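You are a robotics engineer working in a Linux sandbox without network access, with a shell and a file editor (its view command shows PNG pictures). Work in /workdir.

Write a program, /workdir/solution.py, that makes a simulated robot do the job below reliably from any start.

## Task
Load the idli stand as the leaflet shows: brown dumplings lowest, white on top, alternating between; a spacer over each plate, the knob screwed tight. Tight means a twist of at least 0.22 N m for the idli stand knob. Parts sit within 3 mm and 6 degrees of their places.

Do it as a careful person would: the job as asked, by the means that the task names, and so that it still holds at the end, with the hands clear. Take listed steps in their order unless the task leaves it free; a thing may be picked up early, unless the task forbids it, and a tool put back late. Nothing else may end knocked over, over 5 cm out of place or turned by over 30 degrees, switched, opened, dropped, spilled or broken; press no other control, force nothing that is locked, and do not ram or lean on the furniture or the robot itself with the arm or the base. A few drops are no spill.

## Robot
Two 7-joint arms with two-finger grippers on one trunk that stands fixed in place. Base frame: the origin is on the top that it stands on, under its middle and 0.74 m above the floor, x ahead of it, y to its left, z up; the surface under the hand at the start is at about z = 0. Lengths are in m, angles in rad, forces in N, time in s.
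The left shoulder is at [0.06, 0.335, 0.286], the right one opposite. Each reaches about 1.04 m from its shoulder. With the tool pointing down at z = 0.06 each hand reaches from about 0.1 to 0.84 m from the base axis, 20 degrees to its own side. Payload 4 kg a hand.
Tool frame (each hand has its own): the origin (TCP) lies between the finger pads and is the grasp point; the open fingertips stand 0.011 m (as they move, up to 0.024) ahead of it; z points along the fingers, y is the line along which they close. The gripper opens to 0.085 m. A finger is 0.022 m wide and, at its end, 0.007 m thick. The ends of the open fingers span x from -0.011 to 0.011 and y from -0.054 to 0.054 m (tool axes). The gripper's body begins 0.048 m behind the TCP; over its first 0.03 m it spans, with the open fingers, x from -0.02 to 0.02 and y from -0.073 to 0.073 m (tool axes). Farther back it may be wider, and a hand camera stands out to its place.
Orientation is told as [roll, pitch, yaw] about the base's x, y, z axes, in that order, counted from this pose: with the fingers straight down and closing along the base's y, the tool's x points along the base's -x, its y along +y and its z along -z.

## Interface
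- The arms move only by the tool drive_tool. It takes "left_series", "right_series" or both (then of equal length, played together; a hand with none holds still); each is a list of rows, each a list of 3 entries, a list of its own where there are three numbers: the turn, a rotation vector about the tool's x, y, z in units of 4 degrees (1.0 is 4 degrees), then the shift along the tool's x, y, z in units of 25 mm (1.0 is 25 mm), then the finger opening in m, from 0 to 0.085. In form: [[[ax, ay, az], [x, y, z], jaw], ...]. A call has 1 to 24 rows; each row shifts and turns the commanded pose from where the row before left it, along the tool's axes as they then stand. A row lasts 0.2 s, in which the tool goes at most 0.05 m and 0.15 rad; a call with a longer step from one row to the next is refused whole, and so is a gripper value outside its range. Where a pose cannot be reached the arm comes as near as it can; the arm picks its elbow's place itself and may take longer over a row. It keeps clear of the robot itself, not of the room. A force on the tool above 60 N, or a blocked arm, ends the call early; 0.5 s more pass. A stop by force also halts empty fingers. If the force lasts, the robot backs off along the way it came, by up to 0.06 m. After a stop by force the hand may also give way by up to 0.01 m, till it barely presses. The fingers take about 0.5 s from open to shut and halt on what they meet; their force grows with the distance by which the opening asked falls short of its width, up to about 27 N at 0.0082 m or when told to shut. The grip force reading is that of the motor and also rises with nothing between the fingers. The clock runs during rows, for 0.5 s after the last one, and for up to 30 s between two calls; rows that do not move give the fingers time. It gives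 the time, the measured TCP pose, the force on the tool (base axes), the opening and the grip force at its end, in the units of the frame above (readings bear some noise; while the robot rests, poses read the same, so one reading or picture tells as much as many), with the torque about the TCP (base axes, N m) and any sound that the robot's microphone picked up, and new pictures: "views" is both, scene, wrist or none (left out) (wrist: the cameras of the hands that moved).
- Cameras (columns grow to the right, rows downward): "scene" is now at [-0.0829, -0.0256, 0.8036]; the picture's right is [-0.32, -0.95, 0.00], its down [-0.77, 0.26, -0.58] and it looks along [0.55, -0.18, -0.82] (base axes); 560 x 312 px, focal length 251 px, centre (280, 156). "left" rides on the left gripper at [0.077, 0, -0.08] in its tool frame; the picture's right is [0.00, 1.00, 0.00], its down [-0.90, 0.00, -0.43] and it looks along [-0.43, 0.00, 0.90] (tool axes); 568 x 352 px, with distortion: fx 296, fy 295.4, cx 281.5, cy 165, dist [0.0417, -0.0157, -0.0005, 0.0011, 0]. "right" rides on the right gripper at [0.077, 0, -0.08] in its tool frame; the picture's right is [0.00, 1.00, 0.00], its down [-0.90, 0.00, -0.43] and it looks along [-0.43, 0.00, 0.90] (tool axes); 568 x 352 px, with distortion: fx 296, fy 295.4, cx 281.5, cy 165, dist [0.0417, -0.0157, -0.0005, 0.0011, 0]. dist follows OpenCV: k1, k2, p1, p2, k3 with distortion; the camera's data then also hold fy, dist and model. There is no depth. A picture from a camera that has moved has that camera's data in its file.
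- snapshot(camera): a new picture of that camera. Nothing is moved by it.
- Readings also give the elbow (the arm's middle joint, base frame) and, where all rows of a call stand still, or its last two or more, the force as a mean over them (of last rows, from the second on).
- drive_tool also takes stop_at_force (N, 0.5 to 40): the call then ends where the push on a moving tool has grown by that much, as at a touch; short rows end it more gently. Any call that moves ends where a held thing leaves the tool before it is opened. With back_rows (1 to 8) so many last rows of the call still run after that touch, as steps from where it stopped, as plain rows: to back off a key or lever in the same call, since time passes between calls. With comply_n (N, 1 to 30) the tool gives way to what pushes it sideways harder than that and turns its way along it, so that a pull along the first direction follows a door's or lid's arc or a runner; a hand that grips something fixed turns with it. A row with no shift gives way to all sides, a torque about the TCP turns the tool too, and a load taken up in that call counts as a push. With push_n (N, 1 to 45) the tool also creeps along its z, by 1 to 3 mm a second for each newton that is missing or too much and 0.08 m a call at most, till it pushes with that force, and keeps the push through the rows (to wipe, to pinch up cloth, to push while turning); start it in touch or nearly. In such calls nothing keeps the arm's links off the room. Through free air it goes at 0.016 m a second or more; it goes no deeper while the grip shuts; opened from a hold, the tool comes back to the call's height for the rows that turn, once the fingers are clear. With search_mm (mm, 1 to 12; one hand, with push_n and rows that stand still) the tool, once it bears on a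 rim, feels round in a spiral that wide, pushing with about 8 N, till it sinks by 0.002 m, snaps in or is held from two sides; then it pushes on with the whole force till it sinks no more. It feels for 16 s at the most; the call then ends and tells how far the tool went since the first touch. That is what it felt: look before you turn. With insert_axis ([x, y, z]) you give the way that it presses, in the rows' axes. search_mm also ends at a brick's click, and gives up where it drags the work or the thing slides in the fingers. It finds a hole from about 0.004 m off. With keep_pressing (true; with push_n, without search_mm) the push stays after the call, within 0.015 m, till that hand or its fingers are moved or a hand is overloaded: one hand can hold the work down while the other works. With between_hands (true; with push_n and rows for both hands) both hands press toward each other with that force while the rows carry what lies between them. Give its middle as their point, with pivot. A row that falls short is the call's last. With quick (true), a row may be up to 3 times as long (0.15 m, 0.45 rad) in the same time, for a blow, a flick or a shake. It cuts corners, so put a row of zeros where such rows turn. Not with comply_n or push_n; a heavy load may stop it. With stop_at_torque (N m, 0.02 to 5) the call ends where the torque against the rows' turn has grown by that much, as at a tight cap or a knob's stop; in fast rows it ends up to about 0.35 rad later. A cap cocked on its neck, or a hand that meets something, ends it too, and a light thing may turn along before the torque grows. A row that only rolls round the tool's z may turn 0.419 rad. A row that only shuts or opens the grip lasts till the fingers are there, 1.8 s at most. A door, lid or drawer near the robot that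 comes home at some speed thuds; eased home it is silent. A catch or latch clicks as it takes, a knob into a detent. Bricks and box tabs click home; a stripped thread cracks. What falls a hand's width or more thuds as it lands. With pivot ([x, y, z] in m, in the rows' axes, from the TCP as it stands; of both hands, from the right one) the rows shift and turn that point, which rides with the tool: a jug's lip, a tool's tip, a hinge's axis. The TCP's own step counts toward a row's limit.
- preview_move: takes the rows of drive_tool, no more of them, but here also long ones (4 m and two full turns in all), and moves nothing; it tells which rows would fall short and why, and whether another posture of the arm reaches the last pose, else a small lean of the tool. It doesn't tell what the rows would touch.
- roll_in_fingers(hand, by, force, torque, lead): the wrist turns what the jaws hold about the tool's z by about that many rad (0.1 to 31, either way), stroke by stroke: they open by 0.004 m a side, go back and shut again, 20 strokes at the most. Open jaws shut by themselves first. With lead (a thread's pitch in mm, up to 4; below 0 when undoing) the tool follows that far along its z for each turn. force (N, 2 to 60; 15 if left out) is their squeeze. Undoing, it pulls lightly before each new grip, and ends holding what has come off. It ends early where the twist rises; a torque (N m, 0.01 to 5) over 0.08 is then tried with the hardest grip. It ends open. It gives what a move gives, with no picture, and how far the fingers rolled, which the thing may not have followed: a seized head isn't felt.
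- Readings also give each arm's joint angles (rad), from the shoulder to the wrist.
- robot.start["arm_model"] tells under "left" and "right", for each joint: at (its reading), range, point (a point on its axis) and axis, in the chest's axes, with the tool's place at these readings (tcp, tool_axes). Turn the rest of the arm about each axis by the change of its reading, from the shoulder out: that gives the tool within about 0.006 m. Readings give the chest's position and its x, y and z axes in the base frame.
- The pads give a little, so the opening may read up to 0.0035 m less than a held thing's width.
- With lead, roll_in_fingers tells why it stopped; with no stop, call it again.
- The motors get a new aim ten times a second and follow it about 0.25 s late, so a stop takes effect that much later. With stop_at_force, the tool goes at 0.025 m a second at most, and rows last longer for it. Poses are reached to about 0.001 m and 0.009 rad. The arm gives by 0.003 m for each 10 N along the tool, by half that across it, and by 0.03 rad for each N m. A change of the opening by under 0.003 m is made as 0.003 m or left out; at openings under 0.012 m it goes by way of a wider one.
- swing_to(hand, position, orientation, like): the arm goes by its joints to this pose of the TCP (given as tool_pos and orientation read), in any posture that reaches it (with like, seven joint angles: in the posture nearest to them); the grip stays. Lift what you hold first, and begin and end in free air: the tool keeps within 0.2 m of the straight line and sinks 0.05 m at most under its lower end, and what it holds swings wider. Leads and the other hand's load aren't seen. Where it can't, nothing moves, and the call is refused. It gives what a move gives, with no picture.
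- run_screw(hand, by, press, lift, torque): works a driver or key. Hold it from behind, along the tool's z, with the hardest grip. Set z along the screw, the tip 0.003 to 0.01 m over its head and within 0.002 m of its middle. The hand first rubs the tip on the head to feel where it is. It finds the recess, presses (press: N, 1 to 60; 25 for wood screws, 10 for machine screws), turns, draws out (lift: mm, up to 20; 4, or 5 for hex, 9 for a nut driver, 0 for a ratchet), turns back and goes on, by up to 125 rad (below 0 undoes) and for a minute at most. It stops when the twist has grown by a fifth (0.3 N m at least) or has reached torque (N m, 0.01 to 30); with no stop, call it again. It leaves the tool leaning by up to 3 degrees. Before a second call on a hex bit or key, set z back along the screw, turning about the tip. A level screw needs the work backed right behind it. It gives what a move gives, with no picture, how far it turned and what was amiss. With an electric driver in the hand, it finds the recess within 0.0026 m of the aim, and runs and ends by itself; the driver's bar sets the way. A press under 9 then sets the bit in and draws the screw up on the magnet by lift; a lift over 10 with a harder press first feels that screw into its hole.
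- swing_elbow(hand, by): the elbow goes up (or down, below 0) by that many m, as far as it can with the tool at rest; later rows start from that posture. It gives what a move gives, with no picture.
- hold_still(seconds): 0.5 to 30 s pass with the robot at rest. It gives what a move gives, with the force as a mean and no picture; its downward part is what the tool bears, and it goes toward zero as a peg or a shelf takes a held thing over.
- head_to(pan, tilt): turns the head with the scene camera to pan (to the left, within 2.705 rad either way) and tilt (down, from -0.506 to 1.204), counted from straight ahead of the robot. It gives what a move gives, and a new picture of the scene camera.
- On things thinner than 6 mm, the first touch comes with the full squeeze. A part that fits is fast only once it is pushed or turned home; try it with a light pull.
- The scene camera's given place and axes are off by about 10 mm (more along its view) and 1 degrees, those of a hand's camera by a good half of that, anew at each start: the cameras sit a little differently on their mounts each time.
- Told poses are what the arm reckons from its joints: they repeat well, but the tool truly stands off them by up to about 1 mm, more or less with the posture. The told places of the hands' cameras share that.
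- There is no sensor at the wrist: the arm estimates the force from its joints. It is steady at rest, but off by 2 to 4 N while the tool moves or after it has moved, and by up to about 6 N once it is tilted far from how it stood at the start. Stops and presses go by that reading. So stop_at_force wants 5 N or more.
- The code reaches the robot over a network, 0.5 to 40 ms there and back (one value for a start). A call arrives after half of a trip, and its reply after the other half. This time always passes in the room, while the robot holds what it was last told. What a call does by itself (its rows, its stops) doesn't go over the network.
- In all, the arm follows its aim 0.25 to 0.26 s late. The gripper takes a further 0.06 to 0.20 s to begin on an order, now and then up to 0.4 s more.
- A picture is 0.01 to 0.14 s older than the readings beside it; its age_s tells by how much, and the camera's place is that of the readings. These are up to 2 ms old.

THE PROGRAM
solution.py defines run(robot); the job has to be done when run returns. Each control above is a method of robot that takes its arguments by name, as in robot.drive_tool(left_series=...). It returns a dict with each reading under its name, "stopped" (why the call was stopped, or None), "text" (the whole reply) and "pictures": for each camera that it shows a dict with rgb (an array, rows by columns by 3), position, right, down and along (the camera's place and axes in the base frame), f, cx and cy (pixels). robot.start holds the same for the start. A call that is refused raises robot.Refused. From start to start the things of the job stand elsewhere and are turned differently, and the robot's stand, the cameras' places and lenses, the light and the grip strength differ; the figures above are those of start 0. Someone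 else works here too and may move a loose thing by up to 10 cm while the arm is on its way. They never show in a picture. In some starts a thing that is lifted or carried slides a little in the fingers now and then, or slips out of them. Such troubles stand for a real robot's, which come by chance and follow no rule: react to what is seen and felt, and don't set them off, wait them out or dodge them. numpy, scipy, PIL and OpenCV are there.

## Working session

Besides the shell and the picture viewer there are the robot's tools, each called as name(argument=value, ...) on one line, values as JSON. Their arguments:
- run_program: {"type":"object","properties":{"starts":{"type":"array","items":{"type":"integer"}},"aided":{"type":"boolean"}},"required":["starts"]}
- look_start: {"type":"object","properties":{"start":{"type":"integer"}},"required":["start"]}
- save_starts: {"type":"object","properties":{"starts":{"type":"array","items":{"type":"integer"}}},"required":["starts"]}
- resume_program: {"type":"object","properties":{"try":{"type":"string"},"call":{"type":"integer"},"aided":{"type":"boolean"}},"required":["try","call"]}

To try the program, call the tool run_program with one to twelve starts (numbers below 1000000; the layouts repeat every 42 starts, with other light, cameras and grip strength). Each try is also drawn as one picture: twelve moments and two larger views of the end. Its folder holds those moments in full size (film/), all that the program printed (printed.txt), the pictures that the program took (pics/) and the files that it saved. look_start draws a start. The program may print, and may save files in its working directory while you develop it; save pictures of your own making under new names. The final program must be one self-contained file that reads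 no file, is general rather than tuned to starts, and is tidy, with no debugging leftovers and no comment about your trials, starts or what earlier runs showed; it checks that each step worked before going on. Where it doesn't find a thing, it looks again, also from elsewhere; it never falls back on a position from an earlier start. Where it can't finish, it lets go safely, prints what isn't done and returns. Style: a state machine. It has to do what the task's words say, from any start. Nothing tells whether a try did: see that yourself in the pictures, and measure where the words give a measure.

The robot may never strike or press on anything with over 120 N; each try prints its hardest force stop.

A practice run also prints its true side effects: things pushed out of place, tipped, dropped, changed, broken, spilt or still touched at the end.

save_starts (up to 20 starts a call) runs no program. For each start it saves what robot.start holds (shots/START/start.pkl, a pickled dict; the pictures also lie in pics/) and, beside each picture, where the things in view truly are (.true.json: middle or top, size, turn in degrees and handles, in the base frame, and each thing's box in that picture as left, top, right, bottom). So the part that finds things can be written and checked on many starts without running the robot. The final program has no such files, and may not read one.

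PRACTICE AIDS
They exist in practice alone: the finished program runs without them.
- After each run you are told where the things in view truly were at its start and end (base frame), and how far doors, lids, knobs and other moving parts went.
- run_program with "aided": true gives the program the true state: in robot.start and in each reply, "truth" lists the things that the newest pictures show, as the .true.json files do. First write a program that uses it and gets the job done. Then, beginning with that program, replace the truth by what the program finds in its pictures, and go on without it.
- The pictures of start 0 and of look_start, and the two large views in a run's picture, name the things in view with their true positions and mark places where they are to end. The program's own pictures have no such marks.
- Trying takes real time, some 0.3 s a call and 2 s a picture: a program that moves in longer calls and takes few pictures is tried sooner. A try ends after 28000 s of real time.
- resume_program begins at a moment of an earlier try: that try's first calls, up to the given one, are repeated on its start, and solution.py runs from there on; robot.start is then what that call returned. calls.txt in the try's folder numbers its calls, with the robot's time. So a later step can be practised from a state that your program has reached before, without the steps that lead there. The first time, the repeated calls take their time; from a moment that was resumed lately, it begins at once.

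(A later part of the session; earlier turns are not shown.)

resume_program(try="047_start14", call=647, aided=true)

```text
start 14: the program ran to its end; ended at 1125 s after 21 calls; force stops 0; side effects: idli knob is still touched; picture: runs/049_start14/film.png
truly, at the start (base frame, m): idli stand foot middle [0.353, 0.234, 0.081], turned -100.0 degrees; idli plate middle [0.235, 0.427, 0.013], turned -89.0 degrees; brass spacer middle [0.247, 0.234, 0.009], turned -145.0 degrees; ragi dumpling middle [0.321, 0.088, 0.021], turned -108.0 degrees; ragi dumpling middle [0.366, 0.002, 0.021], turned -71.0 degrees; ragi dumpling middle [0.41, -0.083, 0.021], turned -34.0 degrees; ragi dumpling middle [0.26, -0.107, 0.021], turned 3.0 degrees; idli plate middle [0.457, 0.416, 0.013], turned -89.0 degrees; brass spacer middle [0.159, 0.193, 0.009], turned -144.0 degrees; ragi dumpling middle [0.451, 0.047, 0.021], turned 40.0 degrees; rice dumpling middle [0.301, 0.023, 0.021], turned 77.0 degrees; ragi dumpling middle [0.345, -0.063, 0.021], turned 114.0 degrees; rice dumpling middle [0.39, -0.148, 0.021], turned 151.0 degrees; idli plate middle [0.251, 0.68, 0.013], turned 147.0 degrees; brass spacer middle [0.064, 0.096, 0.009], turned -118.0 degrees; rice dumpling middle [0.386, 0.067, 0.021], turned -172.0 degrees
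truly, at the end (base frame, m): idli stand foot middle [0.352, 0.23, 0.081], turned -172.0 degrees; idli plate middle [0.352, 0.23, 0.079], turned -155.0 degrees; ragi dumpling middle [0.33, 0.274, 0.041], turned -124.0 degrees; ragi dumpling middle [0.395, 0.214, 0.085], turned -173.0 degrees; ragi dumpling middle [0.307, 0.247, 0.085], turned 12.0 degrees; idli plate middle [0.352, 0.23, 0.035], turned 162.0 degrees; ragi dumpling middle [0.396, 0.252, 0.041], turned -2.0 degrees; rice dumpling middle [0.334, 0.187, 0.085], turned 38.0 degrees; ragi dumpling middle [0.307, 0.209, 0.041], turned 134.0 degrees; rice dumpling middle [0.37, 0.189, 0.129], turned 9.0 degrees; idli plate middle [0.351, 0.23, 0.123], turned -20.0 degrees; brass spacer middle [0.351, 0.23, 0.145], turned 70.0 degrees; rice dumpling middle [0.367, 0.274, 0.085], turned 102.0 degrees; rice dumpling middle [0.392, 0.251, 0.129], turned 74.0 degrees; rice dumpling middle [0.329, 0.272, 0.129], turned 66.0 degrees; rice dumpling middle [0.309, 0.212, 0.129], turned -81.0 degrees
t: 1103.5
left_tool_pos: [0.1512, 0.5615, 0.3991]
left_orientation: [0.0, -0.011, -1.944]
left_ft_force: [-1.5, 0.5, 0.0]
left_wrist_torque: [0.1, -0.24, 0.21]
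left_width: 0.0851
left_grasp_force: 0.0
left_joint angles: [-1.107, -0.152, 0.077, 1.7, 0.01, 1.602, -0.016]
left_elbow: [0.027, 0.2761, 0.
rolled [351.8 234.4 193.7] j7 -2.48 F [-0.7  0.4  5.4] T [0.06, 0.1, -0.02] [('foot', [353.0, 234.0, 81.0], -100.0, 0), ('knob', [353.0, 232.0, 178.0], -97.0, 0)] []
eased [351.8 234.4 193.7] j7 -2.48 F [-0.7  0.2  5.6] T [0.06, 0.11, -0.02] [('foot', [353.0, 234.0, 81.0], -100.0, 0), ('knob', [353.0, 232.0, 178.0], -97.0, 0)] []
pulled [351.7 233.9 194.3] j7 -2.48 F [-0.6  0.2  0.5] T [0.03, 0.14, -0.02] [('foot', [353.0, 234.0, 81.0], -100.0, 0)] []
down [351.9 233.9 193.8] j7 -2.48 F [-1.4 -2.   6.4] T [0.03, 0.12, -0.01] [('foot', [353.0, 234.0, 81.0], -100.0, 0)] []
back [352.5 233.6 191.8] j7 -1.72 F [-0.9 -3.6  5.3] T [0.4, 0.23, -0.34] [('foot', [356.0, 232.0, 81.0], -51.0, 0), ('knob', [356.0, 232.0, 176.0], -39.0, 0)] []
back [352.  233.5 190.9] j7 -0.72 F [ 0.2 -0.8  3.2] T [0.13, 0.32, -0.33] [('foot', [355.0, 235.0, 81.0], 6.0, 0), ('knob', [355.0, 235.0, 176.0], 18.0, 0)] []
back [352.2 233.1 190.5] j7 0.32 F [-0.2  0.5  2.8] T [0.07, 0.07, -0.5] [('foot', [353.0, 235.0, 81.0], 66.0, 0), ('knob', [353.0, 235.0, 176.0], 78.0, 0)] []
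back [352.3 233.5 190.1] j7 1.38 F [-2.1 -2.1  3.9] T [0.28, -0.01, -0.49] [('foot', [351.0, 233.0, 81.0], 127.0, 0), ('knob', [351.0, 233.0, 176.0], 139.0, 0)] []
back [352.1 233.5 189.8] j7 2.45 F [ 0.5 -0.7  2.1] T [0.23, 0.26, -0.42] [('foot', [352.0, 231.0, 81.0], -172.0, 0), ('knob', [352.0, 231.0, 176.0], -160.0, 0)] []
up [351.9 233.  189.8] j7 2.45 F [-0.6 -2.4 -0.4] T [0.37, 0.19, -0.09] [('foot', [352.0, 230.0, 81.0], -172.0, 0), ('knob', [352.0, 230.0, 176.0], -160.0, 0)] []
```

```bash
cd /workdir; ls; ls src dev; wc -l src/*.py; cat src/m_job.py
```

```text
dev
pics
runs
shots
solution.py
src
start0
dev:
at0.py
at1.py
at2.py
at3.py
at4.py
at5.py
at6.py
build.py
c1.py
c2.pkl
c2.py
col.py
core.py
crop.py
d1.py
d2.py
d3.py
d4.py
d5.py
dry.py
e1.py
e2.py
e3.py
ed.py
kn1.py
kn2.py
lay.py
lg.py
lib0.py
lib1.py
lk.py
m1.png
m2.png
meas.py
meas2.py
mont.py
o1.txt
o2.txt
p1.py
p2.py
p3.py
probe_trunk.py
py
q1.py
q2.py
q3.py
sm.py
sp1.py
sp2.py
st.py
t1.py
t2.py
t3.py
t4.py
tab.py
th.py
top.py
tr.py
tri.py
w.py
x0.pkl
x1.py
x10.py
x1b.py
x2.py
x3.py
x4.py
x5.py
x6.py
x7.py
x8.py
x9.py
xb.py
z1.py
z2.py
z3.py
z4.py
z5.py
z6.py

src:
a_head.py
b_arm.py
d_view.py
e_room.py
f_things.py
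f_when_seen.py
g_plan.py
h_world.py
k_rig.py
m_job.py
    88 src/a_head.py
   110 src/b_arm.py
    89 src/d_view.py
   122 src/e_room.py
   147 src/f_things.py
   365 src/f_when_seen.py
   160 src/g_plan.py
   362 src/h_world.py
   210 src/k_rig.py
   765 src/m_job.py
  2418 total

# ---------------------------------------------------------------- the job

@dataclass(frozen=True)
class Step:
    """One part of the leaflet's build."""
    kind: Kind
    tier: int
    well: int = 0

    def __str__(self):
        return "the knob" if self.kind is KNOB else f"{self.kind.name} of tier {self.tier + 1}"


FILLINGS = ((BROWN,) * 4, (BROWN, WHITE) * 2, (WHITE,) * 4)
RECIPE = [step for tier, filling in enumerate(FILLINGS) for step in (
    Step(PLATE, tier), Step(SPACER, tier), *(Step(kind, tier, well) for well, kind in enumerate(filling)))]
RECIPE.append(Step(KNOB, len(FILLINGS)))

MOST_TRIES, MOST_TROUBLES, MOST_TRANSFERS = 12, 60, 25
SNUG = 0.0022               # how near to the middle of its well a dumpling has to be seen
SEAT_TWIST, PROOF_TWIST = 0.45, 0.33

State = Enum("State", "SURVEY SEARCH LOCATE INSPECT CALIBRATE CHOOSE AIM PICK CARRY THREAD FILL SCREW TIGHTEN "
                      "CHECK RECOVER PUT_BACK SET_DOWN FINISH GIVE_UP END")


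class Job:
    """The state machine. Each state is the method of that name, and returns the next state."""

    def __init__(self, robot):
        self.rig = Rig(robot)
        self.world = World({side: hand.arm for side, hand in self.rig.hands.items()})
        self.hand = self.rig.hands["right"]     # the hand at work; the other one is parked
        self.plan = None                        # the transfer under way
        self.cut_off = []                       # (side, joints) of postures to which no way was found
        self.done = 0                           # steps of the recipe that are done
        self.tries = 0                          # setbacks at the present step
        self.fumbles = 0                        # setbacks with the part that is in the hand
        self.troubles = 0
        self.transfers = 0                      # parts that were moved to other places than the stand
        self.hints = []                         # where missing parts were last known to be
        self.searches = 0                       # searches that did not find every part
        self.written_off = 0                    # parts that the last search did not find
        self.unsure = False                     # whether a part went to the stand and has not been checked
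        self.astray = False                     # whether the stand was missed at its place
        self.tight = False                      # whether the knob has borne the proof twist

    def run(self):
        state = State.SURVEY
        while state is not State.END:
            try:
                state = getattr(self, state.name.lower())()
            except Trouble as trouble:
                print(f"{state.name}: {trouble}")
                self.tries += 1
                self.troubles += 1
                if state in (State.FINISH, State.GIVE_UP):
                    state = State.END
                elif self.tries > MOST_TRIES or self.troubles > MOST_TROUBLES:
                    state = State.GIVE_UP
                else:
                    state = State.RECOVER if self.world.tray else State.SURVEY

    # ------------------------------------------------------------ helpers

    def joints(self):
        return {side: hand.joints for side, hand in self.rig.hands.items()}

    def goal(self):
        """Where the present step's part belongs, by the latest look at the stand."""
        step, top = RECIPE[self.done], self.world.top()
        seat = at_height(top.at, COLLAR_TOP + TIER * step.tier)
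        if step.kind is PLATE:
            first = self.world.stack[0] if self.world.stack else top
            return Thing(PLATE, seat, turn(2, first.yaw + 45 * DEG * step.tier))
        if step.kind in DUMPLINGS:
            return Thing(step.kind, well_of(top, step.well))
        return Thing(step.kind, seat + HUB_TOP * UP * (step.kind is SPACER))

    def building(self):
        """Whether the transfer under way goes onto the stand, rather than to a spot on the table."""
        return self.world.on_stand(self.plan.goal)

    def follow(self, hand, goal, obstacles):
        """Swings a hand to a posture; False if there is no free way."""
        if travel_cost(hand.joints, goal) < 0.02:
            return True
        upright = hand.pose[1].T @ UP if hand.load else None
        stops = route(hand.arm, obstacles, hand.joints, goal, hand.balls(), upright)
        for joints in stops or []:
            hand.swing(joints)
        return stops is not None

    def park(self, hand):
        other, rest = self.rig.hands[opposite(hand.side)], self.world.parked[hand.side]
        if travel_cost(hand.joints, rest) > 0.3 and not self.follow(
                hand, rest, self.world.obstacles((other.side, other.joints))):
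            raise Trouble(f"no free way to park the {hand.side} arm")

    def try_travel(self, side, joints):
        """Makes this the hand at work and takes it to a posture; False if there is no free way."""
        self.park(self.rig.hands[opposite(side)])
        self.hand = self.rig.hands[side]
        return self.follow(self.hand, joints, self.world.around(side))

    def travel(self, side, joints):
        if not self.try_travel(side, joints):
            raise Trouble(f"no free way for the {side} arm")

    def reluctance(self, side):
        """A cost for changing to the other hand; a higher one if its camera has yet to be measured."""
        if side == self.hand.side:
            return 0.0
        return 1.5 if self.rig.hands[side].mount is None and self.hand.mount is not None else 0.5

    def tour(self, side, choices):
        """Pictures from some of these postures, each as unlike the earlier ones as can be."""
        choices = np.reshape(choices, (-1, 7))
        positions, axes = self.world.arms[side].forward(choices)[:2]
        traits = np.c_[axes[:, :, 0], 2 * axes[:, :, 2], 6 * positions]
        novelty = np.full(len(choices), 3.0)
        for _ in range(min(len(choices), 10)):
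            best = np.argmax(novelty - 0.12 * travel_cost(choices, self.rig.hands[side].joints))
            novelty = np.minimum(novelty, np.linalg.norm(traits - traits[best], axis=1))
            if self.try_travel(side, choices[best]):
                yield self.hand.look()

    def look_at(self, point, distance, sides=SIDES, leans=(20, 40, 60)):
        """A picture of a point from above, by the hand that gets one most easily; None if neither does."""
        options = []
        for side in sides:
            rated = [(cost + 0.3 * travel_cost(joints, self.rig.hands[side].joints) + self.reluctance(side), side, joints)
                     for cost, joints in self.world.viewpoints(side, point, distance, leans)]
            options += sorted(rated, key=itemgetter(0))[:12:4]
        for _, side, joints in sorted(options, key=itemgetter(0)):
            if self.try_travel(side, joints):
                return self.hand.look()
        return None

    def aim_anew(self, goal):
        """Gives the held part another goal; False if the hand has no good way down to it."""
        world, hand, plan = self.world, self.hand, self.plan
        headings = HEADINGS
        if world.keyed(goal):
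            headings = plan.pick_heading + goal.yaw - plan.part.yaw + np.arange(4) * 90 * DEG
        rated = world.approaches(hand.side, goal, plan.place_lean, headings, world.around(hand.side))
        costs = np.nan_to_num(rated.cost + 0.3 * travel_cost(rated.joints, hand.joints), nan=np.inf).ravel()
        if costs.min() < 7:
            plan.goal, plan.place_joints = goal, rated.joints.reshape(-1, 7)[costs.argmin()]
        return costs.min() < 7

    def observe(self, view):
        before = list(self.world.loose)
        self.world.observe(view)
        self.hints += [part.at for part in before if part not in self.world.loose]

    def forget(self, part):
        """Strikes a part off the list, so that it is looked for anew."""
        if part in self.world.loose:
            self.world.loose.remove(part)
        self.world.fallen |= part.upset or bool(self.world.plate_under(part))
        self.hints.append(part.at)

    def missing(self):
        return sum(max(self.world.lacking(kind), 0) for kind in SUPPLY) + (self.world.stand is None)

    # ------------------------------------------------------------ getting to know the table

    def survey(self):
        """Finds the table, the leaflet and the tray, and gets both arms out of the way."""
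        world = self.world
        views = [self.rig.masked(View(self.rig.robot.snapshot(camera="scene")["pictures"]["scene"]))]
        for hand in self.rig.hands.values():
            hand.move(at_height(hand.pose[0], 0.45), step=0.04)
        views += [self.rig.look_from_head(pan, 0.95) for pan in (-0.7, 0.7, 0.0)]
        world.table, world.leaflet = find_leaflet(views, find_table(views))
        world.choose_parking()
        tray = find_tray(views, world.table.centre, 0.7, 0.006)
        view = self.look_at(world.leaflet.world((0, -LEAFLET_DEPTH / 2, 0)), 0.42)
        if view:
            rough, world.leaflet = world.leaflet, refine_leaflet([view], world.leaflet)
            world.table = Patch(world.table.centre + world.leaflet.centre - rough.centre,
                                world.leaflet.heading, TABLE_SIZE)
        self.look_at_tray(tray.centre)
        return State.SEARCH

    def look_at_tray(self, around):
        view = self.look_at(around, 0.40)
        if view is None:
            raise Trouble("neither hand can look at the tray")
        self.world.tray = find_tray([view], around, 0.24, 0.002)
        self.observe(view)

    def search(self):
        """Looks over the table, closer and from elsewhere each round, until no part is missing."""
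        world, hints = self.world, []
        if world.lacking(BROWN) + world.lacking(WHITE) > 0 and any(world.tray.inset(hint) > 0 for hint in self.hints):
            self.look_at_tray(world.tray.centre)
        for hint in reversed(self.hints):
            if len(hints) < 3 and all(gap(hint, other) > 0.08 for other in hints):
                hints.append(at_height(hint, 0))
        looks = [(hint, distance) for distance in (0.30, 0.40) for hint in hints]
        aside = 0.06 * min(self.searches, 1) * flat(2.4 * self.searches)
        for distance, columns, rows in ((0.40, (0, -0.3, 0.3), (0.08, -0.18)),
                                        (0.32, (-0.12, 0.12, -0.36, 0.36, -0.56, 0.56), (0.14, -0.08, -0.3))):
            looks += [(world.table.world((x, y, 0)) + aside, distance) for x in columns for y in rows]
        for point, distance in looks:
            if not self.missing():
                break
            view = self.look_at(point, distance)
            if view:
                self.observe(view)
        self.hints, self.written_off = [], self.missing()
        self.searches += self.written_off > 0
        if world.stand is None or not self.candidates():
            world.fallen, world.mirages = world.stand is not None, []
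            raise Trouble(f"nothing found for {RECIPE[self.done]}" if world.stand else "the stand is not found")
        return State.CHOOSE

    def locate(self):
        """Looks for the stand round its last place."""
        world = self.world
        for distance, leans in ((0.42, (20, 40, 60)), (0.34, (20, 40, 60)), (0.48, (0, 20))):
            view = self.look_at(world.top().at, distance, leans=leans)
            if view and world.follow_stand(view):
                self.astray = False
                return State.CHOOSE
        raise Trouble("the stand is not found")

    def inspect(self):
        """Looks at a part that has fallen from three sides, to learn how it lies."""
        world = self.world
        guess = next(part for part in world.loose if part.doubt)
        first = self.look_at(guess.middle, 0.17) or self.look_at(guess.middle, 0.28)
        side, part = self.hand.side, None
        if first:
            choices = [joints for cost, joints in world.viewpoints(side, guess.middle, 0.20, (-25, -15, 60))
                       if cost < 7 and world.in_sight(side, joints, guess)]
            part = attitude([first, *islice(self.tour(side, choices), 2)], guess)
        world.loose.remove(guess)
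        if part is None:
            world.mirages.append(guess)
            self.hints.append(guess.at)
            raise Trouble(f"there is no {guess.kind.name} where one seemed to lie")
        part.at[2] += world.floor(part) - part.bottom
        part.credit = 2
        world.loose.append(part)
        return State.CHOOSE

    def calibrate(self):
        """Measures how the camera sits on the hand, from several views of one plate."""
        world, side = self.world, self.plan.side
        offers = [(plate, [joints for distance in (0.19, 0.26, 0.37) for cost, joints in world.viewpoints(
            side, plate.middle, distance, (20, 42, 3)) if cost < 4])
            for plate in world.loose + [world.top()] if plate.kind is PLATE]
        offers = sorted((offer for offer in offers if len(offer[1]) >= 6),
                        key=lambda offer: len(offer[1]) / (3 if offer[0] in world.stack else 1), reverse=True)
        if not offers:
            raise Trouble(f"the {side} hand has no good view of a plate")
        plate, choices = offers[self.tries % len(offers)]
        views, sightings = [], []
        for view in self.tour(side, choices):
            guess = Thing(PLATE, plate.at, sightings[0].thing.axes) if sightings else plate
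            sighting = find_near(view, guess, STACKED, lambda s: recognised(s) and len(s.holes) >= 6)
            if sighting is None or gap(sighting.thing.at, plate.at) > 0.025:
                self.observe(view)
                if plate not in world.things():
                    raise Trouble("the plate to measure the camera by is not where it was")
            else:
                views.append(view)
                sightings.append(sighting)
            if len(views) == 7:
                break
        if len(views) < 4:
            raise Trouble("the plate's holes do not show well enough")
        sightings[0].thing = Thing(PLATE, at_height(sightings[0].thing.at, plate.at[2]), turn(2, sightings[0].thing.yaw))
< truncated lines 389-561 >
...not crush it."""
        if kind in DUMPLINGS:
            for opening in (0.034, 0.034, 0.033):
                hand.grip(0.041)
                hand.grip(0.0375)
                if hand.squeeze(opening):
                    break
        else:
            hand.grip(0.0)
            if abs(hand.width - kind.width) > 0.004:
                raise Trouble(f"the fingers did not shut on the {kind.name}")

    def check_load(self, view):
        """Measures how the part sits in the fingers; False if it is not seen there."""
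        hand, kind = self.hand, self.hand.load.kind
        if kind not in DUMPLINGS and abs(hand.width - kind.width) > 0.004:
            return False
        along = turn(2, bearing((0, 0), hand.pose[1][:, 1]))
        shifts = {PLATE: (0.003, 0.003), SPACER: (0.002, 0), KNOB: (0.002, 0.002)}.get(kind, (0.001, 0.002))
        ways = freedom((0.0005, *shifts), (0.05, 0.02, 0.02) if kind is PLATE else (), along)
        for reach in (0.003, 0.008):
            sighting = fit(hand.close_up(view.picture), hand.held, ways, reach)
            if in_fingers(sighting) and (kind not in DUMPLINGS or sighting.support > 0.8 or hand.feels_load()):
                hand.load = sighting.thing.seen_from(*hand.pose)
                return True
        return False

    def peek(self):
        """Looks past the held part, whether the stand is still where it was."""
        world, hand, top = self.world, self.hand, self.world.top()
        leans = self.plan.place_lean / DEG - np.array([15, 30] if hand.load.kind is PLATE else [0, 15])
        options = [(cost + 0.3 * travel_cost(joints, hand.joints) + 0.6 * travel_cost(joints, self.plan.place_joints),
                    joints) for sight in PAST_LOAD for distance in (0.33, 0.40)
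                   for cost, joints in world.viewpoints(hand.side, top.middle, distance, leans, sight, hand.balls())]
        for _ in range(2):
            if not options:
                break
            best = min(options, key=lambda option: option[0])[1]
            options = [option for option in options if travel_cost(option[1], best) > 0.5]
            if self.try_travel(hand.side, best):
                view = hand.look()
                view.cover(hand.held.place(1.05 * hand.held.skin(24)))
                self.astray = world.follow_stand(view, slack=0.009) is None
                if not self.astray:
                    break
        if self.astray:
            raise Trouble("the stand is not where it was")

    def carry(self):
        """Brings the part over its place, and looks at both."""
        hand, kind = self.hand, self.hand.load.kind
        if kind is STAND:
            return State.SET_DOWN
        if self.building() and (kind is PLATE or self.astray):
            self.peek()
        if self.building() and gap(self.goal().at, self.plan.goal.at) > 0.008 and not self.aim_anew(self.goal()):
            return State.PUT_BACK
        self.travel(hand.side, self.plan.place_joints)
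        if self.plan.goal.doubt:
            return State.SET_DOWN
        self.unsure = self.building()
        if kind is KNOB and self.building():
            hand.roll(-hand.roll_left(-1))
        view = hand.look()
        if not self.check_load(view):
            raise Trouble(f"the {kind.name} does not sit in the fingers as it did")
        if not self.building():
            return State.SET_DOWN
        if kind is not PLATE:
            view.cover(hand.held.place(1.1 * hand.held.skin(24)))
            self.expect_stand(view)
        return State.SCREW if kind is KNOB else State.FILL if kind in DUMPLINGS else State.THREAD

    def present(self, goal, z, **options):
        """Holds the part level over a goal, with its base at height z."""
        hand, part = self.hand, self.hand.held
        axes = Rotation.align_vectors([UP], [part.axes[:, 2]])[0].as_matrix() @ hand.pose[1]
        if self.world.keyed(goal):
            axes = turn(2, wrap(goal.yaw - hand.load.carried_to(np.zeros(3), axes).yaw, 90 * DEG)) @ axes
        hand.reach(at_height(goal.at, z), axes, hand.load.at, **options)

    def headroom(self, goal):
        """How far the hand may go down, over a goal, till the held part or the fingers are just short of a touch."""
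        hand = self.hand
        position, axes = hand.pose
        fingers = position[2] - finger_drop(goal.kind, np.arccos(min(-axes[2, 2], 1)))
        return min(hand.held.bottom - goal.at[2] - 0.002, fingers - self.world.deck(goal))

    def let_go(self, opening):
        """Opens the fingers and goes straight up from the part."""
        hand, part = self.hand, self.hand.held
        hand.load = None
        hand.grip(opening)
        hand.rise(self.world.hover(part))
        hand.grip(0.085)

    def feel_for_rod(self, goal):
        """Dabs the held part down, each time where the rod is likeliest, until it passes the rod's shoulder."""
        hand = self.hand
        offsets = level_grid((0, 0), 0.004, 0.00025)
        chance = 1 / (1 + (np.linalg.norm(offsets, axis=-1) / 0.0015) ** 2) ** 2
        for _ in range(24):
            best = offsets.reshape(-1, 3)[ndimage.gaussian_filter(chance, 1.5, mode="constant").argmax()]
            self.present(Thing(goal.kind, goal.at + best, goal.axes), ROD_TOP + 0.005)
            hand.rise(-0.032, step=0.005, stop_at_force=5)
            miss = np.linalg.norm(offsets - at_height(hand.held.at - goal.at, 0), axis=-1)
            if hand.held.at[2] > (ROD_TOP + ROD_SHOULDER) / 2:
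                chance *= 1 - 0.9 * np.exp(-(miss / 0.0012) ** 4)
            else:
                chance *= (1 - 0.85 * np.exp(-(miss / 0.0006) ** 4)) * (0.05 + np.exp(-(miss / 0.0018) ** 4))
                if hand.held.at[2] > ROD_SHOULDER - 0.007:
                    hand.nudge_down(8)
                if hand.held.at[2] < ROD_SHOULDER - 0.007:
                    return
            hand.rise(ROD_TOP + 0.005 - hand.held.at[2])
        raise Trouble(f"the {goal.kind.name} does not find the rod")

    def thread(self):
        """Lowers a plate or a spacer down the rod until it rests."""
        hand, goal = self.hand, self.goal()
        self.feel_for_rod(goal)
        for _ in range(5):
            hand.rise(goal.at[2] - 0.006 - hand.held.at[2], step=0.006, stop_at_force=6)
            stuck_at = hand.held.at[2]
            if stuck_at < goal.at[2] + 0.003:
                break
            hand.nudge_down(10)
            if hand.held.at[2] > stuck_at - 0.003:
                if stuck_at < goal.at[2] + 0.009:
                    break
                hand.rise(0.004)
        else:
            raise Trouble(f"the {goal.kind.name} does not go down the rod")
        self.let_go(goal.kind.clear)
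        return State.CHECK

    def fill(self):
        """Puts a dumpling into its well, after a close look at the plate."""
        hand, goal, top = self.hand, self.goal(), self.world.top()
        self.present(goal, goal.at[2] + 0.025)
        view = hand.look()
        view.cover(hand.held.place(1.1 * hand.held.skin(24)))
        cover_rod(view, self.world.stand)
        sighting = fit(view, top, STACKED, 0.003)
        if sighting and len(sighting.holes) >= 3:
            well = well_of(sighting.thing, RECIPE[self.done].well)
            if gap(well, goal.at) < 0.004:
                goal.at[:2] = well[:2]
        self.present(goal, hand.held.at[2] - self.headroom(goal), step=0.006, within=0.0005)
        self.let_go(0.044)
        return State.CHECK

    def screw(self):
        """Sets the knob on the rod and gives it the first turn, after which it has to bear a light pull."""
        hand = self.hand
        self.present(self.goal(), ROD_TOP + 0.006, within=0.0004)
        hand.rise(-0.014, step=0.003, stop_at_force=6)
        hand.press_down(6)
        hand.roll(hand.roll_left(1), step=0.3, push_n=6)
        hand.move(hand.pose[0])
        if not hand.is_held_down():
            hand.roll(-hand.roll_left(-1))
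            raise Trouble("the knob did not catch the thread")
        hand.load = None
        return State.TIGHTEN

    def tighten(self):
        """Runs the knob down stroke by stroke, pressing the stand to the table, and proves it tight."""
        seat = self.goal().at + 0.004 * UP + grip_offset(KNOB, 0.0, 0.0)
        if np.linalg.norm(self.hand.pose[0] - seat) > 0.02:
            self.travel(self.plan.side, self.plan.place_joints)
            self.expect_stand(self.hand.look())
            self.hand.reach(seat + 0.035 * UP)
        hand = self.hand

        def regrip(back):
            hand.move(hand.pose[0])
            hand.grip(KNOB.clear)
            if back:
                hand.roll(-hand.roll_left(-1))
            hand.reach(seat, tool_axes(bearing((0, 0), hand.pose[1][:, 0]), 0.0), within=0.001)
            self.take_hold(hand, KNOB)

        for number in range(14):
            regrip(back=True)
            if hand.roll(hand.roll_left(1), step=0.3, push_n=10 if number < 4 else 20, stop_at_torque=SEAT_TWIST):
                regrip(back=hand.roll_left(1) < 1.2)
                if hand.roll(min(hand.roll_left(1), 1.8), step=0.09, push_n=20, stop_at_torque=PROOF_TWIST):
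                    break
        else:
            raise Trouble("the knob does not get tight")
        self.tight = True
        hand.grip(KNOB.clear)
        hand.rise(0.07)
        hand.grip(0.085)
        return State.CHECK

    def sight_goal(self, view):
        """The present step's part at its place in a picture, or None."""
        world, kind = self.world, RECIPE[self.done].kind
        if kind is PLATE:
            return world.follow_stand(view, self.goal())
        if world.follow_stand(view) is None:
            return None
        if kind in DUMPLINGS:
            cover_rod(view, world.stand)
        goal = self.goal()
        if kind is KNOB and not self.tight:
            goal.at[2] += 0.004
        sighting = fit(view, goal, STANDING if kind in DUMPLINGS else STACKED, 0.006)
        return sighting if in_place(sighting, goal) else None

    def check(self):
        """Looks whether the present step's part sits in its place; from elsewhere too, if it does not show."""
        world, kind = self.world, RECIPE[self.done].kind
        fresh, self.unsure = self.unsure, False
        views = chain([self.hand.look()] if fresh else [],
                      (self.look_at(self.goal().at, distance, [self.hand.side], leans)
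                       for distance, leans in ((0.22, (20, 40)), (0.28, (0, 40)), (0.40, (20, 40, 60)))))
        for view in filter(None, views):
            sighting = self.sight_goal(view)
            if sighting:
                break
        else:
            self.hints.append(world.stand.at)
            world.fallen = True
            raise Trouble(f"{RECIPE[self.done]} is not seen in its place")
        if kind is KNOB and not self.tight:
            self.unsure = True
            return State.TIGHTEN
        part, goal = sighting.thing, self.goal()
        if kind in DUMPLINGS and fresh and (world.fallen or self.fumbles) and pleats(view, part) < 0.3:
            world.loose.append(Thing(kind, part.at, doubt=True))
            return State.CHOOSE
        if kind in DUMPLINGS and gap(part.at, goal.at) > SNUG or world.keyed(goal) and (
                abs(wrap(part.yaw - goal.yaw, 90 * DEG)) > 3 * DEG):
            world.loose.append(Thing(kind, at_height(part.at, goal.at[2]), turn(2, part.yaw)))
            raise Trouble(f"{RECIPE[self.done]} has to be set right")
        world.stack.append(Thing(kind, goal.at, turn(2, part.yaw)))
        self.done, self.tries = self.done + 1, 0
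        self.observe(view)
        return State.CHOOSE

    # ------------------------------------------------------------ when it goes otherwise

    def recover(self):
        """Gets the hand clear, and finds out whether it still has its part."""
        world, hand = self.world, self.hand
        hand.aim = hand.pose
        self.fumbles += 1
        if not hand.load:
            hand.grip(max(hand.opening, hand.width + 0.012) if hand.width < 0.07 else 0.085)
        near = world.stand and gap(hand.pose[0], world.stand.at) < 0.15
        height = max((ROD_TOP + 0.07 if near else 0.12) - hand.pose[0][2], 0.005)
        if hand.rise(height, step=0.015, stop_at_force=12) and hand.load:
            self.let_go(hand.load.kind.clear)
        if hand.load and not self.check_load(hand.look()):
            self.fumbles += 1
            if not hand.feels_load():
                self.hints += [self.plan.part.at, hand.held.at]
                hand.load, world.fallen = None, True
        if hand.load:
            return State.CARRY if self.fumbles < 3 else State.PUT_BACK
        hand.grip(0.085)
        return State.CHECK if self.unsure else State.CHOOSE

    def put_back(self):
        """Takes a part that cannot go on to its goal to a free place, where it can be taken anew."""
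        part = self.plan.part
        for point in self.world.free_spots(part, part.at, 30):
            goal = Thing(part.kind, point, doubt=bool(part.kind.rests))
            if self.aim_anew(goal) and self.try_travel(self.hand.side, self.plan.place_joints):
                self.unsure = False
                return State.SET_DOWN
        raise Trouble(f"there is no place to put the {part.kind.name} down")

    def set_down(self):
        """Puts the held part on the table or on the tray."""
        world, hand, goal = self.world, self.hand, self.plan.goal
        if goal.doubt or goal.kind in DUMPLINGS:
            hand.reach(goal.at + 0.05 * UP, point=hand.load.middle, within=0.002)
            hand.rise(-self.headroom(goal), step=0.005, stop_at_force=6)
        else:
            above = 0.01 if goal.kind is STAND else 0.03
            self.present(goal, goal.at[2] + above)
            hand.rise(-above - 0.008, step=0.004, stop_at_force=5)
        self.let_go(goal.kind.clear)
        if goal.kind is STAND:
            world.stand.at = goal.at
        else:
            goal.credit = 2
            world.loose.append(goal)
        self.observe(hand.look())
        self.transfers += 1
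        return State.CHOOSE if self.transfers < MOST_TRANSFERS else State.GIVE_UP

    def finish(self):
        self.park(self.hand)
        print("The idli stand is loaded and its knob is tight.")
        return State.END

    def give_up(self):
        """Sets down what is in the hand, gets clear and tells what is left."""
        print(f"Not done: {RECIPE[self.done]} and the {len(RECIPE) - self.done - 1} steps after it.")
        hand = self.hand
        hand.aim = hand.pose
        if hand.load:
            hand.rise(-hand.held.at[2], step=0.006, stop_at_force=5)
            hand.load = None
        hand.grip(min(hand.width + 0.02, 0.085))
        hand.move(at_height(hand.pose[0], max(hand.pose[0][2], ROD_TOP + 0.09)))
        return State.END


def run(robot):
    Job(robot).run()
```

```bash
cd /workdir; sed -n 270,455p src/m_job.py
```

```text
            else:
                views.append(view)
                sightings.append(sighting)
            if len(views) == 7:
                break
        if len(views) < 4:
            raise Trouble("the plate's holes do not show well enough")
        sightings[0].thing = Thing(PLATE, at_height(sightings[0].thing.at, plate.at[2]), turn(2, sightings[0].thing.yaw))
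        mount, scatter = calibrate(views, sightings)
        if scatter > 1.6:
            raise Trouble("the pictures of the plate disagree")
        self.hand.mount = mount
        self.look_at_tray(world.tray.centre)
        return State.CHOOSE

    # ------------------------------------------------------------ deciding

    def candidates(self):
        """The loose parts that would do for the present step: any that lie on a plate, or else all."""
        world = self.world
        parts = [part for part in world.loose if part.kind is RECIPE[self.done].kind]
        strays = list(filter(world.on_stand, parts)) or list(filter(world.plate_under, parts))
        return sorted(strays or parts, key=lambda part: gap(part.at, self.goal().at))

    def workable(self, options):
        """The first of these transfers for which there is a free way; later ones after setbacks."""
        world, unlike = self.world, []
        for option in sorted(options, key=lambda option: option.cost + self.reluctance(option.side)):
            if all(option.side != other.side or travel_cost(option.pick_joints, other.pick_joints)
                   + travel_cost(option.place_joints, other.place_joints) > 0.8 for other in unlike):
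                unlike.append(option)
        unlike = [option for option in unlike if option.cost < unlike[0].cost + 4]
        skip = self.tries // 2 % max(len(unlike), 1)
        untried = (option for option in unlike[skip:] + unlike[:skip] if all(
            side != option.side or travel_cost(joints, option.pick_joints) > 0.4 for side, joints in self.cut_off))
        for option in islice(untried, 4):
            arm, part = world.arms[option.side], option.part
            position, axes = arm.forward(option.pick_joints)[:2]
            load = part.seen_from(position - world.hover(part) * UP, axes)
            if not route(arm, world.around(option.side), self.joints()[option.side], option.pick_joints, hand_balls(0.085)):
                self.cut_off.append((option.side, option.pick_joints))
            elif route(arm, world.around(option.side, [part]), option.pick_joints, option.place_joints,
                       np.vstack([hand_balls(part.kind.width), load.balls()]), axes.T @ UP):
                return option
        return None

    def first_workable(self, offers):
        """A workable transfer out of the first few of these lists of transfers that are not empty."""
        return next(filter(None, map(self.workable, islice(filter(None, offers), 3))), None)

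    def staging(self, part, goal=None):
        """A transfer that puts a part on a free spot, upright, and where it can be taken for a given goal."""
        world = self.world
        if part.upset:
            return self.workable(world.turnings(part, self.joints()))

        def leads_on(moved):
            onward = world.transfers(moved, goal, world.parked, [part])
            return bool(onward) and onward[0].cost < 5.5 and gap(moved.at, part.at) > 0.05

        spots = (Thing(part.kind, point, turn(2, part.yaw))
                 for point in world.free_spots(part, (part.at + (goal or part).at) / 2, 25))
        return self.first_workable(world.transfers(part, moved, self.joints())
                                   for moved in spots if goal is None or leads_on(moved))

    def preparation(self):
        """A transfer that is needed before building: the stand into reach, or a small part away from it."""
        world = self.world
        if not world.can_build_at(world.stand.at):
            spots = world.stand.at + np.vstack([ring(radius, 0, 16) for radius in (0.02, 0.03, 0.04, 0.046)])
            plan = self.first_workable(world.transfers(world.stand, Thing(STAND, point), self.joints())
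                                       for point in spots if world.can_build_at(point, 2.0))
            if plan:
                return plan
        for part in world.loose:
            if part.kind in (SPACER, KNOB) and not world.stays_in_reach(part):
                seat = Thing(part.kind, at_height(world.stand.at, COLLAR_TOP + TIER * (3 if part.kind is KNOB else 0.6)))
                plan = self.staging(part, seat)
                if plan:
                    return plan
        return None

    def choose(self):
        """Picks the next transfer: strays off the plates, toppled parts upright, then the recipe's step."""
        world = self.world
        if self.done == len(RECIPE):
            return State.FINISH
        if self.astray:
            return State.LOCATE
        if world.stand and any(part.doubt for part in world.loose):
            return State.INSPECT
        self.written_off = min(self.written_off, self.missing())
        if self.missing() > self.written_off or not world.stand or not self.candidates():
            return State.SEARCH
        goal, parts = self.goal(), [part for part in self.candidates() if not part.upset]
        self.cut_off = []
        in_the_way = [part for part in world.loose if part not in parts and (
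            world.on_stand(part) or goal.kind is PLATE and world.plate_under(part))]
        if in_the_way:
            plans = (self.staging(part) for part in in_the_way)
        elif parts and goal.kind.rests and np.linalg.norm(parts[0].at - goal.at) < SNUG:
            world.loose.remove(parts[0])
            return State.CHECK
        else:
            plans = chain((self.staging(part) for part in world.loose if part.upset),
                          [self.preparation()] if self.done == 0 else [],
                          (self.workable(world.transfers(part, goal, self.joints())) for part in parts),
                          (self.staging(part, goal) for part in parts))
        self.plan = next(filter(None, plans), None)
        if self.plan is None:
            for part in in_the_way or self.candidates():
                self.forget(part)
            raise Trouble(f"no way found to place {RECIPE[self.done]}")
        if self.rig.hands[self.plan.side].mount is None:
            return State.CALIBRATE
        return State.AIM if self.plan.goal.kind is PLATE and self.building() else State.PICK

    # ------------------------------------------------------------ one transfer

    def aim(self):
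        """Finds the rod from where the plate will be held, as the plate will hide it."""
        self.travel(self.plan.side, self.plan.place_joints)
        self.expect_stand(self.hand.look())
        return State.PICK

    def expect_stand(self, view):
        """Follows the stand in a picture, which has to show it where the transfer under way leads."""
        self.astray = self.world.follow_stand(view) is None
        if self.astray or gap(self.goal().at, self.plan.goal.at) > 0.012:
            raise Trouble("the stand is not where it was")

    def sight_part(self, view, part):
        """A loose part as a picture from just above shows it, or None."""
        world = self.world
        if part.upset:
            pointing = bearing((0, 0), part.axes[:, 2])
            return attitude([view], part, [(part.tilt, pointing + off * DEG) for off in (0, -7, 7)])
        accept = (lambda sighting: in_place(sighting, part)) if world.on_stand(part) else confirmed
        sighting = find_near(view, part, STANDING, accept, [other for other in world.things() if other is not part])
        if sighting is None and part.kind is BROWN and world.fallen:
            return attitude([view], part, [(0.0, 0.0)])
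        return sighting and sighting.thing

    def pick(self):
        """Looks at the part from above, takes it and lifts it."""
        world, plan = self.world, self.plan
        part, kind, planned = plan.part, plan.part.kind, plan.part.at.copy()
        self.travel(plan.side, plan.pick_joints)
        hand = self.hand
        view = hand.look()
        seen = self.sight_part(view, part)
        if seen is None:
            self.forget(part)
            self.observe(view)
            raise Trouble(f"the {kind.name} is not where it was")
        part.at, part.axes, part.credit = seen.at, seen.axes, 2
        if gap(part.at, planned) > 0.012 and not world.plate_under(part) and not world.on_stand(part):
            part.at[2] += world.ground(part.middle) - part.bottom
            part.doubt = world.fallen and bool(kind.rests)
        self.observe(view)
        free = world.approaches(plan.side, part, plan.pick_lean, np.array([plan.pick_heading]),
                                world.around(plan.side, [part]))
        if gap(part.at, planned) > 0.012 or not np.isfinite(free.cost).any():
            raise Trouble(f"the way down to the {kind.name} has to be planned anew")
        grip = world.grip(part, plan.pick_heading, plan.pick_lean)
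        hand.opening = kind.clear
        hand.move(grip + world.hover(part) * UP, tool_axes(plan.pick_heading, plan.pick_lean))
        hand.reach(grip + 0.03 * UP)
        hand.reach(grip, step=0.008, stop_at_force=7)
        self.take_hold(hand, kind)
        hand.load = part.seen_from(*hand.pose)
        hand.load.at[1] -= hand.load.middle[1]
        self.fumbles = 0
        if part in world.loose:
            world.loose.remove(part)
        hand.rise(world.hover(part) if kind is not STAND else 0.01, step=0.015)
        return State.CARRY

    @staticmethod
    def take_hold(hand, kind):
        """Shuts the fingers on a rigid part; closes in on a dumpling by steps that cannot crush it."""
        if kind in DUMPLINGS:
            for opening in (0.034, 0.034, 0.033):
                hand.grip(0.041)
                hand.grip(0.0375)
                if hand.squeeze(opening):
```

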